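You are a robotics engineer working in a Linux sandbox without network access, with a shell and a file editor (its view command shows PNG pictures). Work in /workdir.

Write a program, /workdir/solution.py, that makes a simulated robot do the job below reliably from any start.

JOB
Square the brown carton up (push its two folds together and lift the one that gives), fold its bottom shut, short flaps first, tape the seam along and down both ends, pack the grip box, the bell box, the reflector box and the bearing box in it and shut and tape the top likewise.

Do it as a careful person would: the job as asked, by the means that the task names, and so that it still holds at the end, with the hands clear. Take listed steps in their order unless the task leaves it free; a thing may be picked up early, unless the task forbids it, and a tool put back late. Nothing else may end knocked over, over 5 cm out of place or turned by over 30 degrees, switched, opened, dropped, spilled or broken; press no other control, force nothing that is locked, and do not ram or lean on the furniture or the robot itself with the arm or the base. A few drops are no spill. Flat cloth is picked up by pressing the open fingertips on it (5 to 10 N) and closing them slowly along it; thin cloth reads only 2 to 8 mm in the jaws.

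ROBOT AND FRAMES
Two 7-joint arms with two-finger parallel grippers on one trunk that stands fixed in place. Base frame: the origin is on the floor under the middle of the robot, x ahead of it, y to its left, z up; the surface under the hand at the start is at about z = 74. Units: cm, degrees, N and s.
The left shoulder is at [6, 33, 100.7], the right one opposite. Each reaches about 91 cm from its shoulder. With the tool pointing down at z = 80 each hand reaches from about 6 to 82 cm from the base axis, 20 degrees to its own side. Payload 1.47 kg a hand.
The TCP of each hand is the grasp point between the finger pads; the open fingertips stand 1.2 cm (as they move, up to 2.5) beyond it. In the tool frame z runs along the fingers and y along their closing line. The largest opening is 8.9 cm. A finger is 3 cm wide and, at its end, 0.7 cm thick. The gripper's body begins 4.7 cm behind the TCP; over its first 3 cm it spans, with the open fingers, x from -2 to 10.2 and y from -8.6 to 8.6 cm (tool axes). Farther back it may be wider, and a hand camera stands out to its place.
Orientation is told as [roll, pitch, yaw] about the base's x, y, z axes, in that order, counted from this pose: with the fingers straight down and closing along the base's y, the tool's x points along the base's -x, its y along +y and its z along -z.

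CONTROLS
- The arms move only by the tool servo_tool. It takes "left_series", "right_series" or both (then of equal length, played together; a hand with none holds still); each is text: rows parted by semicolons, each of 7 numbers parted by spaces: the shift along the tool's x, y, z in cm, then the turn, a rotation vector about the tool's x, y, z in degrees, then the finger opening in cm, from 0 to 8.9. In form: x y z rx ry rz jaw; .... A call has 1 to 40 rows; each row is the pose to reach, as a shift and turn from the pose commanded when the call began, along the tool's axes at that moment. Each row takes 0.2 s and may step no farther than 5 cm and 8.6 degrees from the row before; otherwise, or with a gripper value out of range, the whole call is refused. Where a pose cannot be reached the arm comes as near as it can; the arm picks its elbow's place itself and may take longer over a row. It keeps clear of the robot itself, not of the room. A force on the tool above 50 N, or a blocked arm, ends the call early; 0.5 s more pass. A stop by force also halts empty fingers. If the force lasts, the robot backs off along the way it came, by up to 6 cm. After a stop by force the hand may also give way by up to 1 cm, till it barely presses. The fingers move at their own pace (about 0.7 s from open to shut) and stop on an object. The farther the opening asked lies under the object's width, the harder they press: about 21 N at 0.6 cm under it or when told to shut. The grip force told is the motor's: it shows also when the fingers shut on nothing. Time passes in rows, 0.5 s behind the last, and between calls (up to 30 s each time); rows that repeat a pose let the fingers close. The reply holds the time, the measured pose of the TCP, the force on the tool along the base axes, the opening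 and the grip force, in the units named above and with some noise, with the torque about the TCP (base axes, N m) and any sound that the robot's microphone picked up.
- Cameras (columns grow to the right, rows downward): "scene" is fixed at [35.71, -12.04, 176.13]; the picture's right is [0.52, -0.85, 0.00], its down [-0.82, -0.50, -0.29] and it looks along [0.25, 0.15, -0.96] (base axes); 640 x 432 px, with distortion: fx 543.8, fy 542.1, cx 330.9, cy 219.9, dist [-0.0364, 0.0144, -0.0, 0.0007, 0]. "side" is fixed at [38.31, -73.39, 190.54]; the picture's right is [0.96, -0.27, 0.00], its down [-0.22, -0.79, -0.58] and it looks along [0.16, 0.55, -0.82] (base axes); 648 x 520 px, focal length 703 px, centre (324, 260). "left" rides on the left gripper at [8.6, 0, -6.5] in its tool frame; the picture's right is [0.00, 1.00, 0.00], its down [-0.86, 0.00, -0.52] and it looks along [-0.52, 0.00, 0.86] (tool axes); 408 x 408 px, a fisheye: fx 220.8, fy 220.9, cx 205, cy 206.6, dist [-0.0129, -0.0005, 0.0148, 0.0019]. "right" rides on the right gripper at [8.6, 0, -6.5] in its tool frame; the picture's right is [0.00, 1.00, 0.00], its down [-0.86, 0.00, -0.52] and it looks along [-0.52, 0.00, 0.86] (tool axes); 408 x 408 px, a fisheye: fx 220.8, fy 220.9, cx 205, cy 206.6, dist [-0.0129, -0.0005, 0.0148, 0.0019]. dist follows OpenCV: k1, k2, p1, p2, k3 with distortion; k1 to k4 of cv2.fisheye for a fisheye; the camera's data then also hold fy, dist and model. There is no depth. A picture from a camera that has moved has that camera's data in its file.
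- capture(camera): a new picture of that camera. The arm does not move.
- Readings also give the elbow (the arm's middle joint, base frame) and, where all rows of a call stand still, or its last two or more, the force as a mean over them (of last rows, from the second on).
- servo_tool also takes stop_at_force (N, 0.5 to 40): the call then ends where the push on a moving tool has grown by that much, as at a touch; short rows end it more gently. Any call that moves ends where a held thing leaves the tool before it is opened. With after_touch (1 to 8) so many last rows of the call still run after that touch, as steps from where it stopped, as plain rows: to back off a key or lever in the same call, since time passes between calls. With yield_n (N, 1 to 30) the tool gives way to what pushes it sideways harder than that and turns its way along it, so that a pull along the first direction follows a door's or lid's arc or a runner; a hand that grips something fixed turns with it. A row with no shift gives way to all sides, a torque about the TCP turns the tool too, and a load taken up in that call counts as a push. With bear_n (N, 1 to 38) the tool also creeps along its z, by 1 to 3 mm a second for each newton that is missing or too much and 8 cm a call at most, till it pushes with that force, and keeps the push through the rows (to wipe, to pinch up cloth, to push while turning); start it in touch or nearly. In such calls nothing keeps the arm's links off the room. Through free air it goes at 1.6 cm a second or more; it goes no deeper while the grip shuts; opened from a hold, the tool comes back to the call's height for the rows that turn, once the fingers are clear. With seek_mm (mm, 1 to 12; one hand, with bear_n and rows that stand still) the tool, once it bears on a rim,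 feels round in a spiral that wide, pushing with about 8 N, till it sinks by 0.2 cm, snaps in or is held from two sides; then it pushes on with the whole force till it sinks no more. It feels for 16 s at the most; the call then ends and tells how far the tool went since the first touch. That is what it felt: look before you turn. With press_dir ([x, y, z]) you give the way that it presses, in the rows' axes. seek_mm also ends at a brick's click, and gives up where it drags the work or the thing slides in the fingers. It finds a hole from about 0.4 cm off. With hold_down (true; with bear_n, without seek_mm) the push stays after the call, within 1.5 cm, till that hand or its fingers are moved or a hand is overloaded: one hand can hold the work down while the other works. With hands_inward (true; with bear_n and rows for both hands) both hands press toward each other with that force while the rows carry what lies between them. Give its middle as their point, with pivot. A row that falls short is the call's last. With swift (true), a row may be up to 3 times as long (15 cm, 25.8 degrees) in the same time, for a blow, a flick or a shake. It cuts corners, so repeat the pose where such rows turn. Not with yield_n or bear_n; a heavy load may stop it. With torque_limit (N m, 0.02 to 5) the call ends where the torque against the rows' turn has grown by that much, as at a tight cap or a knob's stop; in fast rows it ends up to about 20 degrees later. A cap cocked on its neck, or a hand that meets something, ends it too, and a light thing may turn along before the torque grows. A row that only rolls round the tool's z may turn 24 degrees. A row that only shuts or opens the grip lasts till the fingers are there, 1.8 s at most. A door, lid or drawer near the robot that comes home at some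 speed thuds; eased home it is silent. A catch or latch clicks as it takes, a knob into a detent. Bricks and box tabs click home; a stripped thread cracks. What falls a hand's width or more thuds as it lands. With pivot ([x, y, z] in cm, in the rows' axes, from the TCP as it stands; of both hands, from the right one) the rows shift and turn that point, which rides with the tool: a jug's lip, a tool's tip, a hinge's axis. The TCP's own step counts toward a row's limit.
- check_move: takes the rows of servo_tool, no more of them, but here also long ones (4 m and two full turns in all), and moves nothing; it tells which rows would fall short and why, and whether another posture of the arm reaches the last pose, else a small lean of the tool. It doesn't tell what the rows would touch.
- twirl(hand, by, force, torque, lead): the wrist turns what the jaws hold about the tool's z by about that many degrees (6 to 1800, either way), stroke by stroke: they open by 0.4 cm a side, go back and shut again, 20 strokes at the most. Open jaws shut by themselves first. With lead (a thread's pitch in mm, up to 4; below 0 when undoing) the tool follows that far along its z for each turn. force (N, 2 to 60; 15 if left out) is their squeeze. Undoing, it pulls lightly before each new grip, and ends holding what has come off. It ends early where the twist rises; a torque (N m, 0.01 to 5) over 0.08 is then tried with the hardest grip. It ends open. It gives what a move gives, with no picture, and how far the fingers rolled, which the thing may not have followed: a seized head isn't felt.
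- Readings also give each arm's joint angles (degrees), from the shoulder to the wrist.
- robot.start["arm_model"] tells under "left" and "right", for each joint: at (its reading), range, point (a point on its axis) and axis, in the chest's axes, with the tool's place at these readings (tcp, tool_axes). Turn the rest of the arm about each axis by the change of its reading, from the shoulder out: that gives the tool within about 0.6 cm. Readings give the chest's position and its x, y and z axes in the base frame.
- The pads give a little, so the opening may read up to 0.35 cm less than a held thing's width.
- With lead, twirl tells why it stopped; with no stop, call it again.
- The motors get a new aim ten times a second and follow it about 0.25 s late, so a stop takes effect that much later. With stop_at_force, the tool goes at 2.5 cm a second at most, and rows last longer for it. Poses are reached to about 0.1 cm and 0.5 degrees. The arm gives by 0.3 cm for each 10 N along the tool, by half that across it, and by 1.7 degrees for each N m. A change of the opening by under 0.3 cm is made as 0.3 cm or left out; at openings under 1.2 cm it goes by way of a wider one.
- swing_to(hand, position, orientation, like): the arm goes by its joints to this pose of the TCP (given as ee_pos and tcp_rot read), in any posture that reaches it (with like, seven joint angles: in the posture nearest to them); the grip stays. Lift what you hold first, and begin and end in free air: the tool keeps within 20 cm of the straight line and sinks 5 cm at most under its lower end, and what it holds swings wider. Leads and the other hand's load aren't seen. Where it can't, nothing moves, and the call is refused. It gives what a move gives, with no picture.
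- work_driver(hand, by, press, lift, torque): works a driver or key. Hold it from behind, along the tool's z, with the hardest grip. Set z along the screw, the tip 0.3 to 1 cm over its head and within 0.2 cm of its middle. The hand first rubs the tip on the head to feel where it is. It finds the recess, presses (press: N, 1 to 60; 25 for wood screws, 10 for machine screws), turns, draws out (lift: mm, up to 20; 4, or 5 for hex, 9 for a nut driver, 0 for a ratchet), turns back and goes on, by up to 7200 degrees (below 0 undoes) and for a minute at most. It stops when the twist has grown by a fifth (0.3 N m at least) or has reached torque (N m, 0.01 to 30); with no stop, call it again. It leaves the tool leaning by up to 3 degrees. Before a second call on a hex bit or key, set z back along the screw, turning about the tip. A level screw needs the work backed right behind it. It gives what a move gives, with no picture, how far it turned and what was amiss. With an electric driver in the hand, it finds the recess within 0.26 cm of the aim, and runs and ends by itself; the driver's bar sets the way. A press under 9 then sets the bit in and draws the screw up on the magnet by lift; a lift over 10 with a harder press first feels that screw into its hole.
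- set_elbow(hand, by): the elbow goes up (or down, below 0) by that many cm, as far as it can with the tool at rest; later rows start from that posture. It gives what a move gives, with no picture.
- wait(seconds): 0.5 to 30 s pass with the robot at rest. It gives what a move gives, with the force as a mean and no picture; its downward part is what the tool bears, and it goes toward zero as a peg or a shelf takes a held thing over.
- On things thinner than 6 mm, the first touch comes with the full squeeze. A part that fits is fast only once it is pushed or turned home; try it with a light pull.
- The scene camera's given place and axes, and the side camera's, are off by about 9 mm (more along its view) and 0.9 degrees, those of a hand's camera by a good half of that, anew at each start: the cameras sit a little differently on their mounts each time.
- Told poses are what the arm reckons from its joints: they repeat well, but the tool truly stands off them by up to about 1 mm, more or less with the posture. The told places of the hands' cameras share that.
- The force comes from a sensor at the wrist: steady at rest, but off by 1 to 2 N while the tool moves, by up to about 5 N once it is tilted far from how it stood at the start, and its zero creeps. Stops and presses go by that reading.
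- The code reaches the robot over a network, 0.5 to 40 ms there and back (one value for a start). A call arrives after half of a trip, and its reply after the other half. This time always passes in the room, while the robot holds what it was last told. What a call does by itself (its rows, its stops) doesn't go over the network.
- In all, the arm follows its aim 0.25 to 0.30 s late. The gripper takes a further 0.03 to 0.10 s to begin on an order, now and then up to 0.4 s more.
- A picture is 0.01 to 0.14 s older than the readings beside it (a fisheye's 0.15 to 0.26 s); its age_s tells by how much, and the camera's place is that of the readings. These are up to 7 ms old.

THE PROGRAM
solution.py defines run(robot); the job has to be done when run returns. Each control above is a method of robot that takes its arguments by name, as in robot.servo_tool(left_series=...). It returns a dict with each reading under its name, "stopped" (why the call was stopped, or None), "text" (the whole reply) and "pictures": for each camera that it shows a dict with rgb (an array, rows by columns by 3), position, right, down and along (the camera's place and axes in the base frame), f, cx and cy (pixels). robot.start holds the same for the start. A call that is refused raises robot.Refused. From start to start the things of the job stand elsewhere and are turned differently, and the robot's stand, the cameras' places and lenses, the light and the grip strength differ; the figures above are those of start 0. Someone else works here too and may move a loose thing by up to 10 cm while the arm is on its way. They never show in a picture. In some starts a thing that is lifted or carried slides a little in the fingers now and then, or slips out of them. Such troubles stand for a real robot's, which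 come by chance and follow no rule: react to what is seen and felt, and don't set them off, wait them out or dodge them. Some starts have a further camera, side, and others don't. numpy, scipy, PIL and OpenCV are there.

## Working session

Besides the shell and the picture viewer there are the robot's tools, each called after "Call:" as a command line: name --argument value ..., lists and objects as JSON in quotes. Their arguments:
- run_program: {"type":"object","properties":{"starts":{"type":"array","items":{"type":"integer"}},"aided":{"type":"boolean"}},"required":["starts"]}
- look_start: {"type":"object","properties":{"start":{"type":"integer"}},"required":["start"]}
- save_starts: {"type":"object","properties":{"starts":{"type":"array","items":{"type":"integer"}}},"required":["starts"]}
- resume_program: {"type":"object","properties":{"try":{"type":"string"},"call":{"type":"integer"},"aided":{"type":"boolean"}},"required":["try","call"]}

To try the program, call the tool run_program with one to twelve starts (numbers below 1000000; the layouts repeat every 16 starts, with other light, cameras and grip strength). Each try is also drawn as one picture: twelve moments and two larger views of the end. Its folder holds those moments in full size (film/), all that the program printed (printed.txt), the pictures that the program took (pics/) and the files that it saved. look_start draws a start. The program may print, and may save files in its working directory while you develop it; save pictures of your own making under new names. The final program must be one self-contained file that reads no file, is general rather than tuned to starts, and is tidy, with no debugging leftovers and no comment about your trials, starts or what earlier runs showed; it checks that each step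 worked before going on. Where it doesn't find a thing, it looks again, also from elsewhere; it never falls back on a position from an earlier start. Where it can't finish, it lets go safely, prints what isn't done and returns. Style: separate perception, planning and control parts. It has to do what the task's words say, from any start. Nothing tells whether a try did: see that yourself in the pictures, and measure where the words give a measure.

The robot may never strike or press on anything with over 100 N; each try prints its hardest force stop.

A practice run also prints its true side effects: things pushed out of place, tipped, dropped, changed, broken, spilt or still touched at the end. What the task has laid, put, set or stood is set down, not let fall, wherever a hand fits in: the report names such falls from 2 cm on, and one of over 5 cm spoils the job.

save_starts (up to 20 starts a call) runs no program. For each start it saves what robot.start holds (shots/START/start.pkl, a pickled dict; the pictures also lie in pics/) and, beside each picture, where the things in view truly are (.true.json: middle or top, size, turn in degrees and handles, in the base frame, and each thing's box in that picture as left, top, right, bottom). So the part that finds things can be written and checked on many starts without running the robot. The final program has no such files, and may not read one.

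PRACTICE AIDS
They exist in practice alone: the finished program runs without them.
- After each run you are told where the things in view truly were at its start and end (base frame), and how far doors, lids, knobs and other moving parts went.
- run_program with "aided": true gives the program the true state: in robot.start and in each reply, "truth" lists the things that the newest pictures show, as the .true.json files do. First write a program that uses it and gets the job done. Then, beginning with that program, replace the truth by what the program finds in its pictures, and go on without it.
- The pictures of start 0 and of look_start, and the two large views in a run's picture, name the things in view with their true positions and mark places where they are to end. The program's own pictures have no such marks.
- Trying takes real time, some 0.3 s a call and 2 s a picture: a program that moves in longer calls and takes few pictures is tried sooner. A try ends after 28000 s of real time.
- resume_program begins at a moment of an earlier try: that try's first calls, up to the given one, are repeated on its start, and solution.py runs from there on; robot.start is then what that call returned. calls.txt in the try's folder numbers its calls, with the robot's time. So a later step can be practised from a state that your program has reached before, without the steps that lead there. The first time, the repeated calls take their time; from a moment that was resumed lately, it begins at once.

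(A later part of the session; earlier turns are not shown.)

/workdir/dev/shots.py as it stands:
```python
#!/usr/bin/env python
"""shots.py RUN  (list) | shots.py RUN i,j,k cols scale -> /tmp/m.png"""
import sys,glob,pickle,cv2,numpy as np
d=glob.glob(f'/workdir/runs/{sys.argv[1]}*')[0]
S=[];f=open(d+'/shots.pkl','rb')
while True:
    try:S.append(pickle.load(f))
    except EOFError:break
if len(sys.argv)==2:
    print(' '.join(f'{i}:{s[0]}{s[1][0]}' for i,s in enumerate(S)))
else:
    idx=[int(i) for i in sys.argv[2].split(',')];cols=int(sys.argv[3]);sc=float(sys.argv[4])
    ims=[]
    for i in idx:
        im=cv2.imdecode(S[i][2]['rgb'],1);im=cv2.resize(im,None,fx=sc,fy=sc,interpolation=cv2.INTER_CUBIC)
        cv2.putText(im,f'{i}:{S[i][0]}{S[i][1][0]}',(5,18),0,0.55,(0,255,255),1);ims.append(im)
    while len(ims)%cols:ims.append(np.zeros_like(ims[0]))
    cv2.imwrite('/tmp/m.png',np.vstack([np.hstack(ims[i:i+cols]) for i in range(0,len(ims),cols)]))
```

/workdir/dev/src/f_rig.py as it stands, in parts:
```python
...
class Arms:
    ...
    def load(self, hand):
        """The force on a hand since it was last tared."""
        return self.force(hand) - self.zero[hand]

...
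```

Call:
resume_program --try "034_start8" --call 308 --aided true

```text
start 8: the program ran to its end; ended at 1893 s after 618 calls; force stops 0; side effects: none; picture: runs/035_start8/film.png
truly, at the start (base frame, cm): brown carton middle [67.4, -6.3, 74.2], turned -117.0 degrees; grip box middle [67.0, 30.7, 75.9], turned -94.0 degrees; brown carton inside top [63.7, -4.3, 81.3], turned -117.0 degrees; bell box middle [54.1, 31.5, 76.4], turned -94.0 degrees; reflector box middle [53.5, 22.2, 75.7], turned -94.0 degrees; bearing box middle [65.9, 21.4, 75.9], turned -94.0 degrees; brown carton back bottom flap middle [53.5, -14.8, 75.1], turned to 0.0 degrees (shut 90.0, open 0.0); brown carton right bottom flap middle [52.5, -17.7, 74.4], turned to -0.0 degrees (shut 90.0, open 0.0); black spares tray middle [61.3, 26.5, 74.7], turned -94.0 degrees; brown carton back wall middle [61.0, -18.7, 75.1], turned to 178.0 degrees (shut 90.0, open 0.0); brown carton front bottom flap middle [60.0, -2.4, 74.2], turned to 0.0 degrees (shut 90.0, open 0.0); brown carton left bottom flap middle [61.7, 0.1, 74.8], turned to 0.0 degrees (shut 90.0, open 0.0); brown carton back top flap middle [68.4, -22.5, 75.1], turned to 0.0 degrees (shut 90.0, open 0.0); brown carton left wall middle [68.8, -3.6, 74.8], turned to 2.0 degrees (shut 90.0, open 0.0); brown carton front top flap middle [74.9, -10.1, 74.2], turned to 0.0 degrees (shut 90.0, open 0.0); brown carton left top flap middle [75.9, -7.2, 74.8], turned to 0.0 degrees (shut 90.0, open 0.0)
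truly, at the end (base frame, cm): brown carton middle [64.4, -4.3, 79.0], turned 180.0 degrees; grip box middle [70.8, 2.2, 76.2], turned 179.0 degrees; brown carton inside top [64.5, 2.8, 74.8], turned 180.0 degrees; bell box middle [63.5, 6.4, 76.5], turned 90.0 degrees; reflector box middle [56.8, -0.4, 76.0], turned -178.0 degrees; bearing box middle [63.8, -0.2, 75.8], turned -90.0 degrees; brown carton right top flap middle [57.7, 3.0, 83.4], turned to 90.0 degrees (shut 90.0, open 0.0); brown carton back top flap middle [64.1, 6.5, 83.8], turned to 90.2 degrees (shut 90.0, open 0.0); brown carton right wall middle [54.1, 2.9, 79.0], turned to 88.5 degrees (shut 90.0, open 0.0); brown carton back wall middle [64.2, 10.0, 79.0], turned to 91.5 degrees (shut 90.0, open 0.0); brown carton front top flap middle [64.4, -0.8, 83.8], turned to 90.3 degrees (shut 90.0, open 0.0); black spares tray middle [61.3, 26.5, 74.7], turned -94.0 degrees; brown carton left top flap middle [70.9, 2.7, 83.4], turned to 90.0 degrees (shut 90.0, open 0.0); brown carton right bottom flap middle [57.7, 3.0, 74.5], turned to 89.7 degrees (shut 90.0, open 0.0)
truly, parts that move: brown carton back bottom flap turns from 90 (shut) to 0 (open) degrees: 0 at the start, 0 to 90.3 on the way, 90 at the end; brown carton right bottom flap turns from 90 (shut) to 0 (open) degrees: -0 at the start, -0 to 90 on the way, 89.7 at the end; brown carton back wall turns from 90 (shut) to 0 (open) degrees: 178 at the start, 89.8 to 178 on the way, 91.5 at the end; brown carton front bottom flap turns from 90 (shut) to 0 (open) degrees: 0 at the start, 0 to 90.3 on the way, 90 at the end; brown carton left bottom flap turns from 90 (shut) to 0 (open) degrees: 0 at the start, 0 to 90 on the way, 89.7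 at the end; brown carton back top flap turns from 90 (shut) to 0 (open) degrees: 0 at the start, -87.9 to 90.4 on the way, 90.2 at the end; brown carton left wall turns from 90 (shut) to 0 (open) degrees: 2 at the start, 2 to 90.2 on the way, 88.5 at the end; brown carton front top flap turns from 90 (shut) to 0 (open) degrees: 0 at the start, -91.7 to 90.4 on the way, 90.3 at the end
 [-0.04 -0.17] w 2.2 0 L [-3.   2.8 14.3] at [10.76 -0.   84.97]
    roll [11. 85.] 40 F [ 2.1 -0.1  1.7] n 2.7 shift [-0.03 -0.15] w 2.2 0 L [-3.2  2.9 14.5] at [10.99  0.12 84.68]
    roll [11. 85.] 40 F [ 2.1 -0.1  1.6] n 2.6 shift [-0.07 -0.19] w 2.2 0 L [-3.1  2.8 14.5] at [10.99  0.11 84.67]
    roll [11. 85.] 40 F [ 1.8 -0.1  1.5] n 2.3 shift [-0.11 -0.23] w 2.2 0 L [-3.1  2.7 14.7] at [10.99  0.11 84.67]
    roll [11. 85.] 40 F [3.4 0.  3.2] n 4.7 shift [-0.15 -0.28] w 2.2 0 L [-2.9  2.7 14.6] at [10.97  0.1  84.68]
    roll [11.4 84.4] 40 F [4.6 0.4 6.8] n 6.8 shift [-0.16 -0.29] w 2.2 0 L [-2.7  2.5 14.4] at [10.97 -0.07 84.66]
    roll [11.6 83.7] 40 F [ 8.9  0.7 12.8] n 8.9 shift [-0.09 -0.26] w 2.2 0 L [-2.5  2.5 14.2] at [10.99 -0.39 84.63]
    roll [11.6 82.9] 40 F [13.4 -0.  20.5] n 13.4 shift [ 0.19 -0.26] w 2.2 0 L [-1.4  2.  13.1] at [10.96 -0.86 84.48]
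    roll [11.6 82.1] 40 F [17.1 -0.1 26.4] n 17.1 shift [ 0.47 -0.26] w 2.23 0 L [-0.1  1.3 12.4] at [11.1  -1.14 84.24]
    roll [11.6 81.2] 40 F [19.1 -1.3 28.4] n 19.1 shift [ 0.75 -0.26] w 2.39 0 L [ 3.9 -0.8 10.9] at [11.39 -1.37 83.59]
    roll [11.6 80.4] 40 F [-0.   0.2  0.3] n -0.0 shift [ 1.04 -0.26] w 2.2 0 L [ 2.9 -0.5 11.7] at [12.01  0.07 80.52]
    roll [11.6 80.4] 40 F [0.1 0.1 0.1] n 0.1 shift [ 0.75 -0.26] w 2.2 0 L [ 2.8 -0.6 11.8] at [11.73  0.07 80.55]
    roll [11.6 80.4] 40 F [0.5 0.  0.1] n 0.5 shift [ 0.47 -0.26] w 2.2 0 L [ 2.9 -0.6 11.6] at [11.4   0.04 80.56]
    roll [11.6 80.4] 40 F [ 0.4 -0.1  0.2] n 0.4 shift [ 0.19 -0.26] w 2.2 0 L [ 2.8 -0.4 11.6] at [11.08  0.08 80.58]
    roll [11.6 80.4] 40 F [0.4 0.1 0.2] n 0.4 shift [-0.09 -0.26] w 2.2 0 L [ 2.8 -0.2 11.9] at [10.83  0.04 80.59]
    roll [11.6 80.4] 40 F [ 0.3 -0.1  0.3] n 0.3 shift [-0.37 -0.26] w 2.2 0 L [ 2.8 -0.6 11.7] at [10.5   0.08 80.52]
    stop: stopped in row 2 (left hand): the held thing left the tool; the commanded pose is now the measured one
  slip [-0.   -0.   -0.71 -5.5 ] grasp [-0.16  0.09 -0.32  0.4 ] TRUE handle [-0.32  0.01  2.41] centre [9.02 1.68 3.11] pitch -4.3
  laid [ 0.1  0.1 -2.1]
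Trying to tape the top: the roller does not press on the carton.
     in <lambda>:1765 > tape:2027 > roll:1736 call 911
  carton
     [ 64.2   3.  179.9  88.3  86.2  89.3] 0.92 218
     [ 64.2   2.9 179.9  88.3  85.7  83.5] 0.97 216
     TRUE [64.5, 2.8, 74.8] 180.0 bbf=90 btf=90 bw=92 fbf=90 ftf=90 lbf=90 ltf=90 lw=88 rbf=90 rtf=90 rw=88
Stopped: could not tape the top. Not done: tape the top.
```

```bash
cd /workdir/runs/035_start8; grep -vE "^    (width|stop|press)" printed.txt | cut -c1-170 | awk '/=== 15/{c=1} c{n++} n<75'; python /workdir/dev/shots.py 035
```

```text
=== 9 pack the grip box: call 308 clock 694.1 cpu 1
  find grip box [67.1 30.7 -3.4 10.4  4.8  3. ] 0.89 67 TRUE [67.0, 30.7, 75.9] -94.0 tilt 0
  costs  chose 4 1.3
  confirm [-0.1  0.  -0.3] 0.9 76
  confirm [-0.1 -0.2  0.2] 0.98 65
    set [0.01 0.05 0.14]
  carton
     [ 62.5   1.  182.8  88.8 -55.  -51.1] 0.93 225
     TRUE [62.8, 0.9, 74.8] -177.0 bbf=90 btf=-51 bw=91 fbf=90 ftf=-54 lbf=90 ltf=0 lw=89 rbf=90 rtf=0 rw=89
  inside grip box [-1.   0.2  0.2] [10.4  4.8  3. ] 0.74 70 TRUE [-0.99  0.25  1.3 ] tilt 5
  confirm [-0.  -0.   0.1] 0.98 57
  carton
     [ 63.1   1.8 181.   88.7 -54.4 -51.1] 0.92 221
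     TRUE [63.4, 1.7, 74.8] -179.0 bbf=90 btf=-51 bw=91 fbf=90 ftf=-54 lbf=90 ltf=0 lw=89 rbf=90 rtf=0 rw=89
  inside grip box [-6.6  0.5 -2. ] [10.4  4.8  3. ] 0.99 73 TRUE [-6.19  0.61  1.4 ] tilt 0
=== 10 pack the bell box: call 355 clock 775.3 cpu 3
  find bell box [54.2 31.5 -3.7  5.4  5.4  4. ] 0.93 56 TRUE [54.1, 31.5, 76.4] -94.0 tilt 0
  costs  chose 2 1.1
  confirm [-0.1  0.1  0.7] 0.77 47
  confirm [ 0.  -0.1  0.1] 0.73 66
    set [ 0.01 -0.01 -0.02]
  carton
     [ 63.2   1.8 181.   88.6 -54.6 -51.3] 0.94 225
     TRUE [63.4, 1.7, 74.8] -179.0 bbf=90 btf=-51 bw=91 fbf=90 ftf=-54 lbf=90 ltf=0 lw=89 rbf=90 rtf=0 rw=89
  inside grip box [-6.6  0.6 -1.7] [10.4  4.8  3. ] 0.96 71 TRUE [-6.19  0.61  1.4 ] tilt 0
  inside bell box [  0.8  -3.5 -89.9] [5.4 5.4 4. ] 0.98 50 TRUE [ 1.14 -3.52  1.8 ] tilt 4
=== 11 pack the reflector box: call 384 clock 829.7 cpu 5
  find reflector box [53.5 22.2 -3.6  6.6  4.4  2.6] 0.79 46 TRUE [53.5, 22.2, 75.7] -94.0 tilt 0
  costs  chose 12 2.5
  confirm [-0.1 -0.   0.2] 0.74 34
  confirm [ 0.3 -0.   0.1] 1.0 57
    set [-0.06 -0.03 -0.01]
  carton
     [ 63.2   1.8 181.   88.6 -54.5 -51.2] 0.95 225
     TRUE [63.4, 1.7, 74.8] -179.0 bbf=90 btf=-51 bw=91 fbf=90 ftf=-54 lbf=90 ltf=0 lw=89 rbf=90 rtf=0 rw=89
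  inside grip box [-6.6  0.5 -1.9] [10.4  4.8  3. ] 0.99 73 TRUE [-6.19  0.61  1.4 ] tilt 0
  inside bell box [ 0.8 -3.6  0.1] [5.4 5.4 4. ] 0.96 47 TRUE [ 1.14 -3.52  1.8 ] tilt 4
  inside reflector box [1.1 2.9 0.1] [6.6 4.4 2.6] 0.91 53 TRUE [1.45 2.98 1.1 ] tilt 5
  confirm [ 0.1 -0.   0.2] 1.0 51
Trying to pack the reflector box: a hand met something on its way in.
     in <lambda>:1774 > pack:2058 > push:2116 > feel_in:1484 call 419
  carton
     [ 63.1   1.9 180.8  88.5 -54.4 -50.9] 0.94 225
     TRUE [63.3, 1.8, 74.8] -179.0 bbf=90 btf=-51 bw=91 fbf=90 ftf=-54 lbf=90 ltf=0 lw=89 rbf=90 rtf=0 rw=89
  inside grip box [-6.6  0.5 -1.7] [10.4  4.8  3. ] 0.99 73 TRUE [-6.29  0.61  1.4 ] tilt 0
  inside bell box [ 0.8 -3.5 -0.1] [5.4 5.4 4. ] 0.98 50 TRUE [ 1.04 -3.52  1.8 ] tilt 4
  inside reflector box [1.2 2.9 0.2] [6.6 4.4 2.6] 0.91 53 TRUE [1.35 2.98 1.1 ] tilt 5
  confirm [-0.  -0.   0.2] 0.96 49
Trying to pack the reflector box: a hand met something on its way in.
     in <lambda>:1774 > pack:2058 > push:2116 > feel_in:1484 call 438
  carton
     [ 63.    1.9 180.8  88.4 -54.2 -51.2] 0.93 223
     TRUE [63.3, 1.8, 74.8] -179.0 bbf=90 btf=-51 bw=91 fbf=90 ftf=-54 lbf=90 ltf=0 lw=89 rbf=90 rtf=0 rw=89
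  inside grip box [-6.7  0.6 -1.9] [10.4  4.8  3. ] 0.95 70 TRUE [-6.29  0.61  1.4 ] tilt 0
  inside bell box [ 0.8 -3.6 90. ] [5.4 5.4 4. ] 0.98 48 TRUE [ 1.04 -3.52  1.8 ] tilt 4
  inside reflector box [ 1.2  2.9 -0. ] [6.6 4.4 2.6] 0.84 49 TRUE [1.45 2.98 1.1 ] tilt 5
  confirm [ 0.1 -0.   0.1] 0.98 50
Trying to pack the reflector box: a hand met something on its way in.
     in <lambda>:1774 > pack:2058 > push:2116 > feel_in:1484 call 457
  carton
     [ 63.    2.  180.6  88.6 -54.3 -51.2] 0.94 225
     TRUE [63.3, 1.9, 74.8] -180.0 bbf=90 btf=-51 bw=91 fbf=90 ftf=-54 lbf=90 ltf=0 lw=89 rbf=90 rtf=0 rw=89
  inside grip box [-6.7  0.6 -1.9] [10.4  4.8  3. ] 0.97 72 TRUE [-6.3  0.5  1.4] tilt 0
  inside bell box [ 0.8 -3.5  0.1] [5.4 5.4 4. ] 0.98 48 TRUE [ 1.2 -3.5  1.8] tilt 4
  inside reflector box [1.2 2.9 0.3] [6.6 4.4 2.6] 0.88 51 TRUE [1.4 3.  1.1] tilt 5
  confirm [0.2 0.  0.1] 1.0 51
  carton
     [ 62.9   2.3 180.   88.6 -54.2 -51. ] 0.94 225
     TRUE [63.1, 2.3, 74.8] 180.0 bbf=90 btf=-51 bw=91 fbf=90 ftf=-54 lbf=90 ltf=0 lw=89 rbf=90 rtf=0 rw=89
  inside grip box [-6.7  0.6 -1.9] [10.4  4.8  3. ] 0.99 73 TRUE [-6.4  0.6  1.4] tilt 0
  inside bell box [ 0.8 -3.6 89.4] [5.4 5.4 4. ] 0.92 47 TRUE [ 1.1 -3.5  1.8] tilt 4
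  inside reflector box [7.6 3.2 2. ] [6.6 4.4 2.6] 0.9 53 TRUE [7.6 3.3 1.2] tilt 0
=== 12 pack the bearing box: call 488 clock 1020.8 cpu 12
  find bearing box [ 66.   21.5 -93.5   4.6   4.6   3. ] 0.87 45 TRUE [65.9, 21.4, 75.9] -94.0 tilt 0
  costs  chose 36 3.8
  confirm [-0.2  0.   0. ] 0.97 64
  confirm [0.  0.  0.1] 1.0 49
    set [ 0.08 -0.09 -0.35]
  carton
     [ 62.9   2.4 180.1  88.6 -54.1 -50.9] 0.94 228
     TRUE [63.1, 2.3, 74.8] 180.0 bbf=90 btf=-51 bw=91 fbf=90 ftf=-54 lbf=90 ltf=0 lw=89 rbf=90 rtf=0 rw=89
  inside grip box [-6.7  0.6 -1.8] [10.4  4.8  3. ] 0.96 71 TRUE [-6.4  0.6  1.4] tilt 0
  inside bell box [  0.8  -3.6 -89.9] [5.4 5.4 4. ] 0.98 48 TRUE [ 1.1 -3.5  1.8] tilt 4
  inside reflector box [7.6 3.3 2.4] [6.6 4.4 2.6] 0.88 52 TRUE [7.6 3.3 1.2] tilt 0
  inside bearing box [ 0.5  3.1 -0.3] [4.6 4.6 3. ] 0.98 51 TRUE [0.6 3.1 1.1] tilt 0
=== 13 fold the short top flaps: call 517 clock 1071.7 cpu 14
  costs [132507.     196.       6.3      0.6] chose 3 2.2
  confirm [-0.1 -0.  -0.5] 0.74 102
    folded False [ 2.7 -0.8  2.6] [-4.8 -1.7  7.4]
  carton
     [ 62.8   2.3 179.2  88.8 -54.  -50.6] 0.99 252
     [ 62.8   2.3 179.2  88.9 -54.  -50.7] 0.72 176
     TRUE [63.0, 2.2, 74.8] 179.0 bbf=90 btf=-51 bw=91 fbf=90 ftf=-53 lbf=90 ltf=86 lw=89 rbf=90 rtf=89 rw=89
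=== 14 fold the long top flaps: call 536 clock 1133.0 cpu 17
  costs [0.  0.1 0.2] chose 0 0.0
  confirm [ 0.1 -0.1  0.5] 0.79 209
    folded False [-1.   2.1  5.3] [ 0.2 -2.   5.3]
  carton
     [ 62.8   2.4 179.   88.6  49.2  49.8] 0.98 213
     [ 62.8   2.4 178.9  88.6 -54.  -35.6] 0.35 104
     TRUE [63.0, 2.3, 74.8] 179.0 bbf=90 btf=49 bw=91 fbf=90 ftf=48 lbf=90 ltf=88 lw=89 rbf=90 rtf=89 rw=89
=== 15 tape the top: call 554 clock 1187.5 cpu 20
  find tape gun [ 54.7 -46.7 -12. ] 0.99 126 TRUE [54.8, -46.8, 76.9] -12.0 tilt 0
  costs [5.  2.1 0.7] chose 2 0.7
  costs [1.2 1.3 1.4 1.5 1.6 1.7] chose 0 1.2
  costs [0.  0.1 0.2] chose 0 0.0
  costs [0.  0.1 0.2 0.3] chose 0 0.0
  confirm [-0.1 -0.1  0.1] 1.0 115
  slip [ 0.05 -0.   -0.24 -1.24] grasp [-0.04  0.05 -0.36  0.02] TRUE handle [ 0.06 -0.    2.7 ] centre [9.39 1.75 2.9 ] pitch -1.2
  confirm [ 0.   0.  -0.1] 0.98 65
  slip [ 0.19 -0.   -0.18 -1.06] grasp [-0.04  0.05 -0.36  0.02] TRUE handle [0.14 0.06 2.76] centre [9.42 1.77 2.97] pitch -1.3
    roll [-11.6  78.7] 72 F [-7.1  0.1 -0.3] n 7.1 shift [-0.3 -0. ] w 2.2 0 L [-0.9  0.2 16.5] at [-11.77   0.38  78.83]
    roll [-11.6  79.6] 72 F [-4.   0.2 -0.1] n 4.0 shift [-0.57  0.  ] w 2.2 0 L [-0.7  0.4 16.3] at [-11.55   0.25  79.6 ]
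    roll [-11.6  79.6] 72 F [-4.5  0.  -0.3] n 4.5 shift [-0.4  0. ] w 2.2 0 L [-0.8  0.1 16.3] at [-11.57   0.27  79.61]
    roll [-11.6  80.4] 72 F [-4.7 -0.2 -0.8] n 4.7 shift [-0.3  0. ] w 2.2 0 L [-1.   0.1 16.2] at [-11.4    0.19  80.35]
    roll [-11.6  81.2] 72 F [-4.3  0.1 -0.3] n 4.3 shift [-0.23 -0.  ] w 2.2 0 L [-0.7  0.2 16.2] at [-11.31   0.17  81.27]
    roll [-11.6  81.2] 72 F [-4.9  0.  -0.7] n 4.9 shift [-0.1 -0. ] w 2.2 1 L [-0.9  0.2 16.2] at [-11.32   0.17  81.3 ]
    roll [-11.6  82.1] 72 F [-5.  -0.1 -0.6] n 5.0 shift [-0.06 -0.  ] w 2.2 0 L [-0.9  0.3 16.4] at [-11.34   0.2   82.09]
    roll [-11.6  82.9] 72 F [-5.2 -0.3 -0.5] n 5.2 shift [-0.03 -0.  ] w 2.2 1 L [-0.9  0.2 16.3] at [-11.27   0.22  82.92]
    roll [-11.6  83.7] 72 F [-5.3  0.  -0.5] n 5.3 shift [-0.03 -0.  ] w 2.2 0 L [-1.1  0.3 16.2] at [-11.31   0.2   83.81]
    roll [-11.4  84.5] 72 F [-3.4  0.   2.8] n 4.3 shift [-0.04 -0.  ] w 2.2 1 L [-0.6  0.2 16.1] at [-10.87   0.12  84.69]
    roll [-11.4  84.5] 72 F [-3.7 -0.1  3.7] n 4.9 shift [ 0.14 -0.09] w 2.2 1 L [-0.8  0.4 16.2] at [-10.81   0.11  84.73]
    roll [-10.9  85.1] 72 F [-4.3  0.3  2.6] n 4.8 shift [ 0.25 -0.14] w 2.2 0 L [-0.8  0.2 16.1] at [-10.46   0.1   85.08]
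    roll [-10.4  85.4] 72 F [-3.2  0.4  4.6] n 5.4 shift [ 0.31 -0.21] w 2.2 0 L [-0.6  0.1 16. ] at [-9.97  0.03 85.43]
    roll [-9.8 85.5] 72 F [-1.6  0.4  7.6] n 7.6 shift [ 0.31 -0.22] w 2.2 0 L [-0.6  0.  15.8] at [-9.43 -0.06 85.49]
    roll [-8.  85.5] 72 F [-1.4  0.4  7. ] n 7.0 shift [ 0.31 -0.22] w 2.2 1 L [-0.6  0.1 15.8] at [-7.7  -0.06 85.49]
    roll [-6.  85.5] 72 F [-1.5  0.1  7.4] n 7.4 shift [ 0.31 -0.23] w 2.2 1 L [-0.5  0.1 16. ] at [-5.69 -0.06 85.48]
    roll [-4.  85.5] 72 F [-1.5 -0.1  8. ] n 8.0 shift [ 0.31 -0.24] w 2.2 1 L [-0.5  0.  15.8] at [-3.76 -0.05 85.5 ]
    roll [-2.  85.5] 67 F [-1.2  0.   9.4] n 9.3 shift [ 0.   -0.22] w 2.2 1 L [0.  0.2 0.3] at [-2.31  0.04 85.48]
    roll [ 0.  85.5] 61 F [-0.9  0.2  8.5] n 8.5 shift [ 0.   -0.15] w 2.2 1 L [0.2 0.2 0.2] at [-0.25  0.1  85.45]
    roll [ 2.  85.5] 56 F [-1.4 -0.2  7. ] n 7.0 shift [ 0.   -0.08] w 2.2 2 L [0.  0.  0.1] at [ 1.87  0.05 85.4 ]
    roll [ 4.  85.5] 51 F [-0.1  0.2  8.2] n 8.2 shift [ 0.   -0.06] w 2.2 1 L [0.1 0.  0.2] at [ 4.    0.06 85.35]
    roll [ 6.  85.5] 45 F [-0.4 -0.1  7. ] n 7.0 shift [0.   0.02] w 2.2 1 L [0.  0.2 0.2] at [ 6.08  0.11 85.3 ]
    roll [ 8.  85.5] 40 F [0.  0.  6.6] n 6.6 shift [0.   0.05] w 2.2 1 L [0.1 0.2 0.1] at [ 8.19  0.08 85.28]
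    roll [ 9.8 85.5] 40 F [-0.2  0.1  4.8] n 4.8 shift [0.   0.06] w 2.2 1 L [-4.3  3.6 15.4] at [ 9.94  0.07 85.26]
    roll [10.4 85.4] 40 F [0.2 0.2 4.3] n 4.1 shift [0.   0.03] w 2.2 0 L [-4.2  3.8 15.3] at [10.45  0.05 85.24]
    roll [10.4 85.4] 40 F [0.1 0.2 4.2] n 3.9 shift [-0.01 -0.  ] w 2.2 0 L [-4.2  3.6 15.4] at [10.44  0.04 85.25]
    roll [10.4 85.4] 40 F [ 0.  -0.1  5. ] n 4.6 shift [-0.03 -0.04] w 2.2 0 L [-4.2  3.6 15.4] at [10.32  0.01 85.26]
    roll [11. 85.] 40 F [1.3 0.2 7.2] n 6.0 shift [-0.04 -0.06] w 2.2 0 L [-4.   3.4 15.3] at [10.57 -0.02 85.19]
    roll [11.4 84.4] 40 F [ 3.5  0.6 10.5] n 7.2 shift [-0.02 -0.05] w 2.2 0 L [-3.8  3.4 15.1] at [10.59 -0.03 85.16]
    roll [11.6 83.7] 40 F [ 7.   0.4 15.6] n 7.0 shift [ 0.06 -0.01] w 2.2 0 L [-3.4  3.4 14.8] at [10.58 -0.36 85.11]
    roll [11.6 82.9] 40 F [ 1.6 -0.5 13.7] n 1.6 shift [ 0.23 -0.01] w 2.36 0 L [-3.9  3.2 15. ] at [10.2  -0.28 84.63]
    roll [11.6 82.9] 40 F [ 1.1 -0.4 13.6] n 1.1 shift [-0.05 -0.01] w 2.36 0 L [-3.8  3.1 15.1] at [ 9.98 -0.23 84.61]
    roll [11.6 82.9] 40 F [ 0.9 -0.7 13. ] n 0.9 shift [-0.33 -0.01] w 2.36 0 L [-3.7  3.2 14.8] at [ 9.66 -0.23 84.57]
    roll [11.6 82.9] 40 F [ 0.9 -0.4 13. ] n 0.9 shift [-0.61 -0.01] w 2.36 0 L [-3.8  3.2 14.9] at [ 9.39 -0.21 84.58]
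    roll [11.6 82.9] 40 F [ 1.1  0.  13.2] n 1.1 shift [-0.89 -0.01] w 2.36 0 L [-3.6  3.3 14.9] at [ 9.08 -0.22 84.54]
    roll [11.6 82.9] 40 F [ 1.1 -0.2 13.1] n 1.1 shift [-1.17 -0.01] w 2.36 1 L [-3.6  3.1 14.9] at [ 8.84 -0.22 84.51]
  slip [ 0.06 -0.   -0.34 -2.14] grasp [-0.04  0.05 -0.36  0.02] TRUE handle [ 0.07 -0.01  2.71] centre [9.42 1.74 3.02] pitch -1.9
  laid [-0.2  1.6  4.9]
Trying to tape the top: the roller does not press on the carton.
     in <lambda>:1765 > tape:2027 > roll:1736 call 635
  carton
     [ 62.9   2.4 179.1  88.5  85.7  91. ] 0.91 218
     [ 62.8   2.4 179.1  88.4  84.4  82.5] 0.96 217
     TRUE [63.0, 2.3, 74.8] 179.0 bbf=90 btf=90 bw=91 fbf=90 ftf=90 lbf=90 ltf=90 lw=89 rbf=90 rtf=91 rw=89
  find tape gun [ 54.6 -46.5 -11.5] 0.98 133 TRUE [54.7, -46.6, 76.9] -12.0 tilt 0
  costs [5.  2.1 0.7] chose 2 0.7
  costs [1.1 1.2 1.3 1.4 1.5 1.6] chose 0 1.1
  costs [0.  0.1 0.2] chose 0 0.0
  costs [0.  0.1 0.2 0.3] chose 0 0.0
  confirm [-0.  -0.1  0.1] 1.0 115
  slip [ 0.13 -0.   -0.22 -0.55] grasp [-0.07  0.09 -0.27  0.14] TRUE handle [ 0.18 -0.04  2.93] centre [9.46 1.73 2.95] pitch -0.1
  confirm [ 0.1  0.  -0.1] 0.92 36
  slip [ 0.19 -0.   -0.11 -0.16] grasp [-0.07  0.09 -0.27  0.14] TRUE handle [0.12 0.08 3.01] centre [9.5  1.75 2.93] pitch 0.5
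    roll [-11.6  78.7] 72 F [-6.4  0.2 -0.1] n 6.4 shift [-0.3 -0. ] w 2.2 0 L [-3.8  1.5 13.9] at [-11.81   0.42  78.83]
    roll [-11.6  79.6] 72 F [-4.   0.6 -0.1] n 4.0 shift [-0.47  0.  ] w 2.2 0 L [-3.5  1.4 13.8] at [-11.62   0.31  79.51]
    roll [-11.6  79.6] 72 F [-4.9  0.2 -0.3] n 4.9 shift [-0.3  0. ] w 2.2 0 L [-3.6  1.3 13.9] at [-11.63   0.31  79.55]
    roll [-11.6  80.4] 72 F [-4.   0.5  0.1] n 4.0 shift [-0.26 -0.  ] w 2.2 0 L [-3.4  1.4 13.8] at [-11.43   0.31  80.47]
    roll [-11.6  80.4] 72 F [-5.   0.1  0.4] n 5.0 shift [-0.09 -0.  ] w 2.2 0 L [-3.6  1.5 13.9] at [-11.44   0.29  80.46]
    roll [-11.6  81.2] 72 F [-4.4  0.1 -0.7] n 4.4 shift [-0.06 -0.  ] w 2.2 1 L [-3.5  1.4 13.8] at [-11.35   0.27  81.2 ]
    roll [-11.6  82.1] 72 F [-4.8  0.4 -0.2] n 4.8 shift [ 0.05 -0.  ] w 2.2 0 L [-3.5  1.4 13.7] at [-11.35   0.27  82.16]
    roll [-11.6  82.9] 72 F [-5.3 -0.1 -0.6] n 5.3 shift [ 0.11 -0.  ] w 2.2 1 L [-3.5  1.4 13.9] at [-11.33   0.28  82.93]
    roll [-11.6  83.7] 72 F [-5.2  0.1 -0.4] n 5.2 shift [ 0.09 -0.  ] w 2.2 0 L [-3.6  1.3 14. ] at [-11.29   0.27  83.73]
    roll [-11.4  84.5] 72 F [-3.3  0.   2.8] n 4.2 shift [ 0.09 -0.  ] w 2.2 1 L [-3.1  1.1 13.7] at [-10.88   0.14  84.74]
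    roll [-11.4  84.5] 72 F [-3.8  0.   4.3] n 5.3 shift [ 0.29 -0.09] w 2.2 1 L [-3.2  1.3 13.6] at [-10.85   0.11  84.75]
0:312l 1:316l 2:322l 3:332l 4:333r 5:337l 6:341l 7:350l 8:351r 9:355l 10:359l 11:363l 12:369l 13:379l 14:380r 15:384l 16:388l 17:392l 18:398l 19:408l 20:409r 21:413l 22:417l 23:427l 24:428r 25:432l 26:436l 27:446l 28:447r 29:451l 30:455l 31:465l 32:466r 33:470l 34:474l 35:483l 36:484r 37:488l 38:492l 39:496l 40:502l 41:512l 42:513r 43:517l 44:522l 45:523r 46:535l 47:536r 48:541l 49:542r 50:553l 51:554r 52:558r 53:563r 54:568r 55:570r 56:572l 57:575r 58:632r 59:643l 60:644r 61:648r 62:653r 63:658r 64:660r 65:662l 66:665r 67:722r 68:733l 69:734r 70:738r 71:743r 72:748r 73:750r 74:752l 75:755r 76:814r 77:825l 78:826r 79:830r 80:835r 81:840r 82:842r 83:844l 84:847r 85:908r 86:919l 87:920r
```

```bash
cd /workdir/runs/035_start8; python - <<'E'
import pickle
f=open('shots.pkl','rb')
for i in range(9):
    s=pickle.load(f); print(s[0],s[1],{t['name'][13:]:t['now'] for t in s[5] if 'top flap' in t['name']},[t['top'] for t in s[5] if 'inside' in t['name']])
E
grep -n "" calls.txt | sed -n '296,345p' | cut -c1-150; python /workdir/dev/shots.py 035 2,5,9,22,43,86 3 1.1
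```

```text
312 left {'back top flap': -51.4, 'front top flap': -53.9, 'right top flap': 0.2, 'left top flap': 0.0} [[62.7, 1.0, 74.8]]
316 left {'back top flap': -51.4, 'front top flap': -53.9, 'right top flap': 0.2, 'left top flap': 0.0} [[62.7, 1.0, 74.8]]
322 left {'back top flap': -51.4, 'front top flap': -53.9, 'right top flap': 0.2, 'left top flap': 0.0} [[62.7, 1.0, 74.8]]
332 left {'back top flap': -51.4, 'front top flap': -53.9, 'right top flap': 0.2, 'left top flap': 0.0} [[62.8, 0.9, 74.8]]
333 right {'back top flap': -51.4, 'front top flap': -53.9, 'right top flap': 0.2, 'left top flap': 0.0} [[62.8, 0.9, 74.8]]
337 left {'back top flap': -51.4, 'front top flap': -53.9, 'right top flap': 0.2, 'left top flap': 0.0} [[62.8, 0.9, 74.8]]
341 left {'back top flap': -51.4, 'front top flap': -53.9, 'right top flap': 0.2, 'left top flap': 0.0} [[62.8, 0.9, 74.8]]
350 left {'back top flap': -51.4, 'front top flap': -53.6, 'right top flap': 0.2, 'left top flap': 0.0} [[63.4, 1.7, 74.8]]
351 right {'back top flap': -51.4, 'front top flap': -53.6, 'right top flap': 0.2, 'left top flap': 0.0} [[63.4, 1.7, 74.8]]
296:296 659.4 s capture
297:297 663.2 s servo_tool
298:298 668.5 s servo_tool
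299:299 677.1 s servo_tool
300:300 679.9 s servo_tool
301:301 682.2 s servo_tool
302:302 683.4 s servo_tool
303:303 686.3 s servo_tool
304:304 689.3 s swing_to
305:305 692.0 s swing_to
306:306 694.0 s servo_tool
307:307 694.0 s capture
308:308 694.1 s capture
309:309 695.8 s servo_tool
310:310 697.7 s swing_to
311:311 699.5 s servo_tool
312:312 699.5 s capture
313:313 701.9 s servo_tool
314:314 702.9 s swing_to
315:315 705.8 s servo_tool
316:316 705.8 s capture
317:317 707.8 s servo_tool
318:318 710.0 s servo_tool
319:319 711.9 s servo_tool
320:320 714.5 s servo_tool
321:321 717.8 s servo_tool
322:322 717.8 s capture
323:323 719.9 s servo_tool
324:324 723.4 s servo_tool
325:325 725.2 s servo_tool
326:326 726.5 s servo_tool
327:327 728.7 s servo_tool
328:328 731.0 s servo_tool
329:329 732.3 s swing_to
330:330 733.1 s swing_to
331:331 735.1 s servo_tool
332:332 735.1 s capture
333:333 735.1 s capture
334:334 737.8 s servo_tool
335:335 739.2 s swing_to
336:336 742.5 s servo_tool
337:337 742.6 s capture
338:338 745.9 s servo_tool
339:339 747.9 s swing_to
340:340 750.4 s servo_tool
341:341 750.4 s capture
342:342 752.9 s servo_tool
343:343 754.9 s servo_tool
344:344 758.1 s servo_tool
345:345 761.6 s servo_tool
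```

View /tmp/m.png

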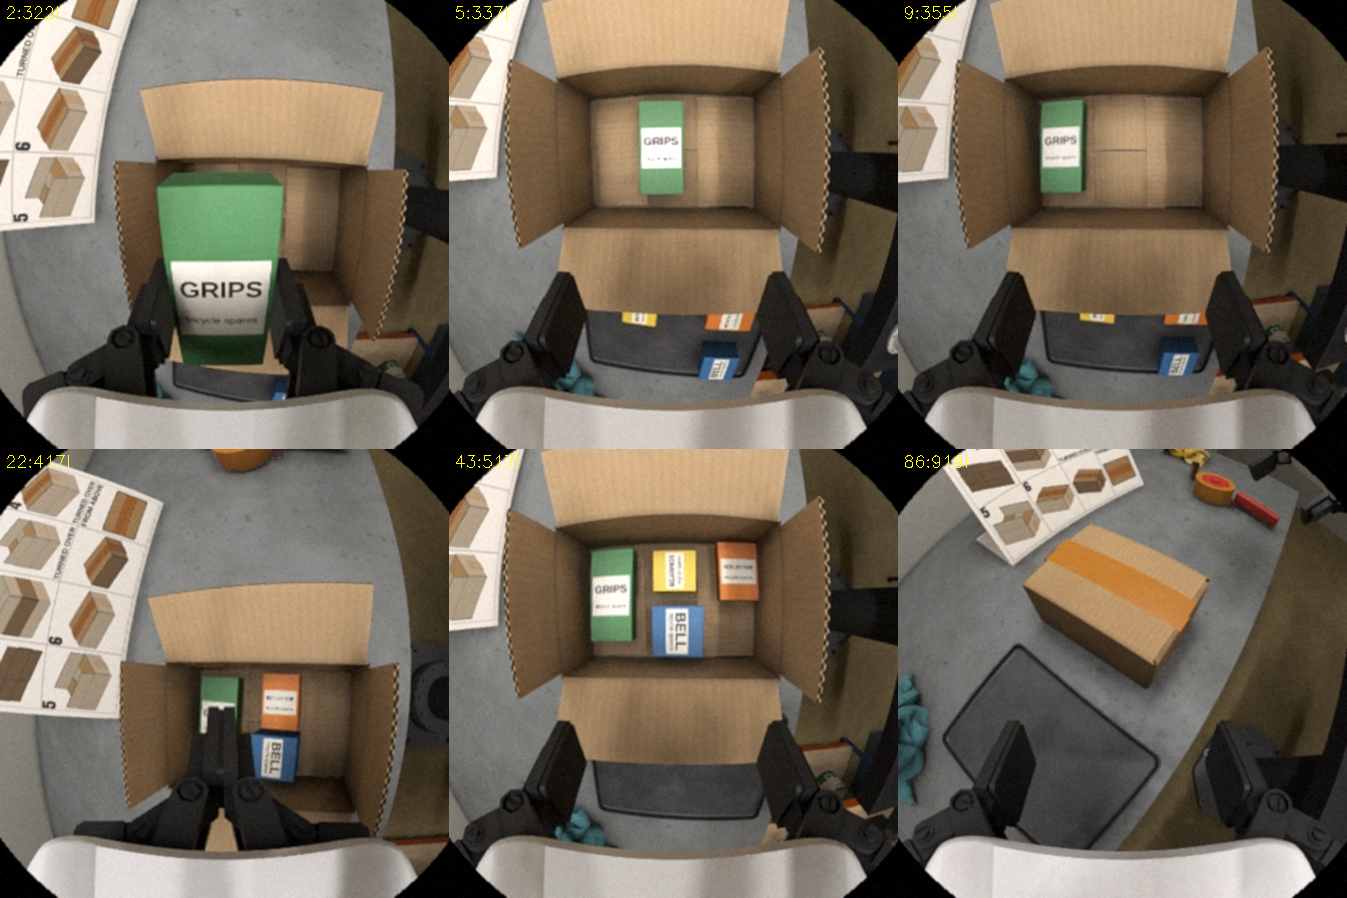

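```bash
cd /workdir; ls; ls dev dev/src; wc -l dev/src/*
```

```text
__pycache__
dev
pics
runs
shots
solution.py
start0
dev:
camlib.py
e1.py
e10.py
e11.py
e12.py
e13.py
e14.py
e15.py
e16.py
e17.py
e2.py
e3.py
e4.py
e5.py
e6.py
e7.py
e8.py
e9.py
ed.py
ex.py
kin.py
lib0.py
mk.sh
mk2.sh
mk3.py
mont.py
off1.py
pv.py
shots.py
src
src_ctx4
src_ctx5
tp.py

dev/src:
a_geo.py
b_model.py
c_see.py
d_kin.py
e_plan.py
f_rig.py
g_eyes.py
h_gun.py
i_job.py
s1.py
s2.py
z_dev.py
   117 dev/src/a_geo.py
   169 dev/src/b_model.py
   382 dev/src/c_see.py
   107 dev/src/d_kin.py
   625 dev/src/e_plan.py
   145 dev/src/f_rig.py
   100 dev/src/g_eyes.py
    94 dev/src/h_gun.py
   384 dev/src/i_job.py
    25 dev/src/s1.py
    15 dev/src/s2.py
    99 dev/src/z_dev.py
  2262 total
```

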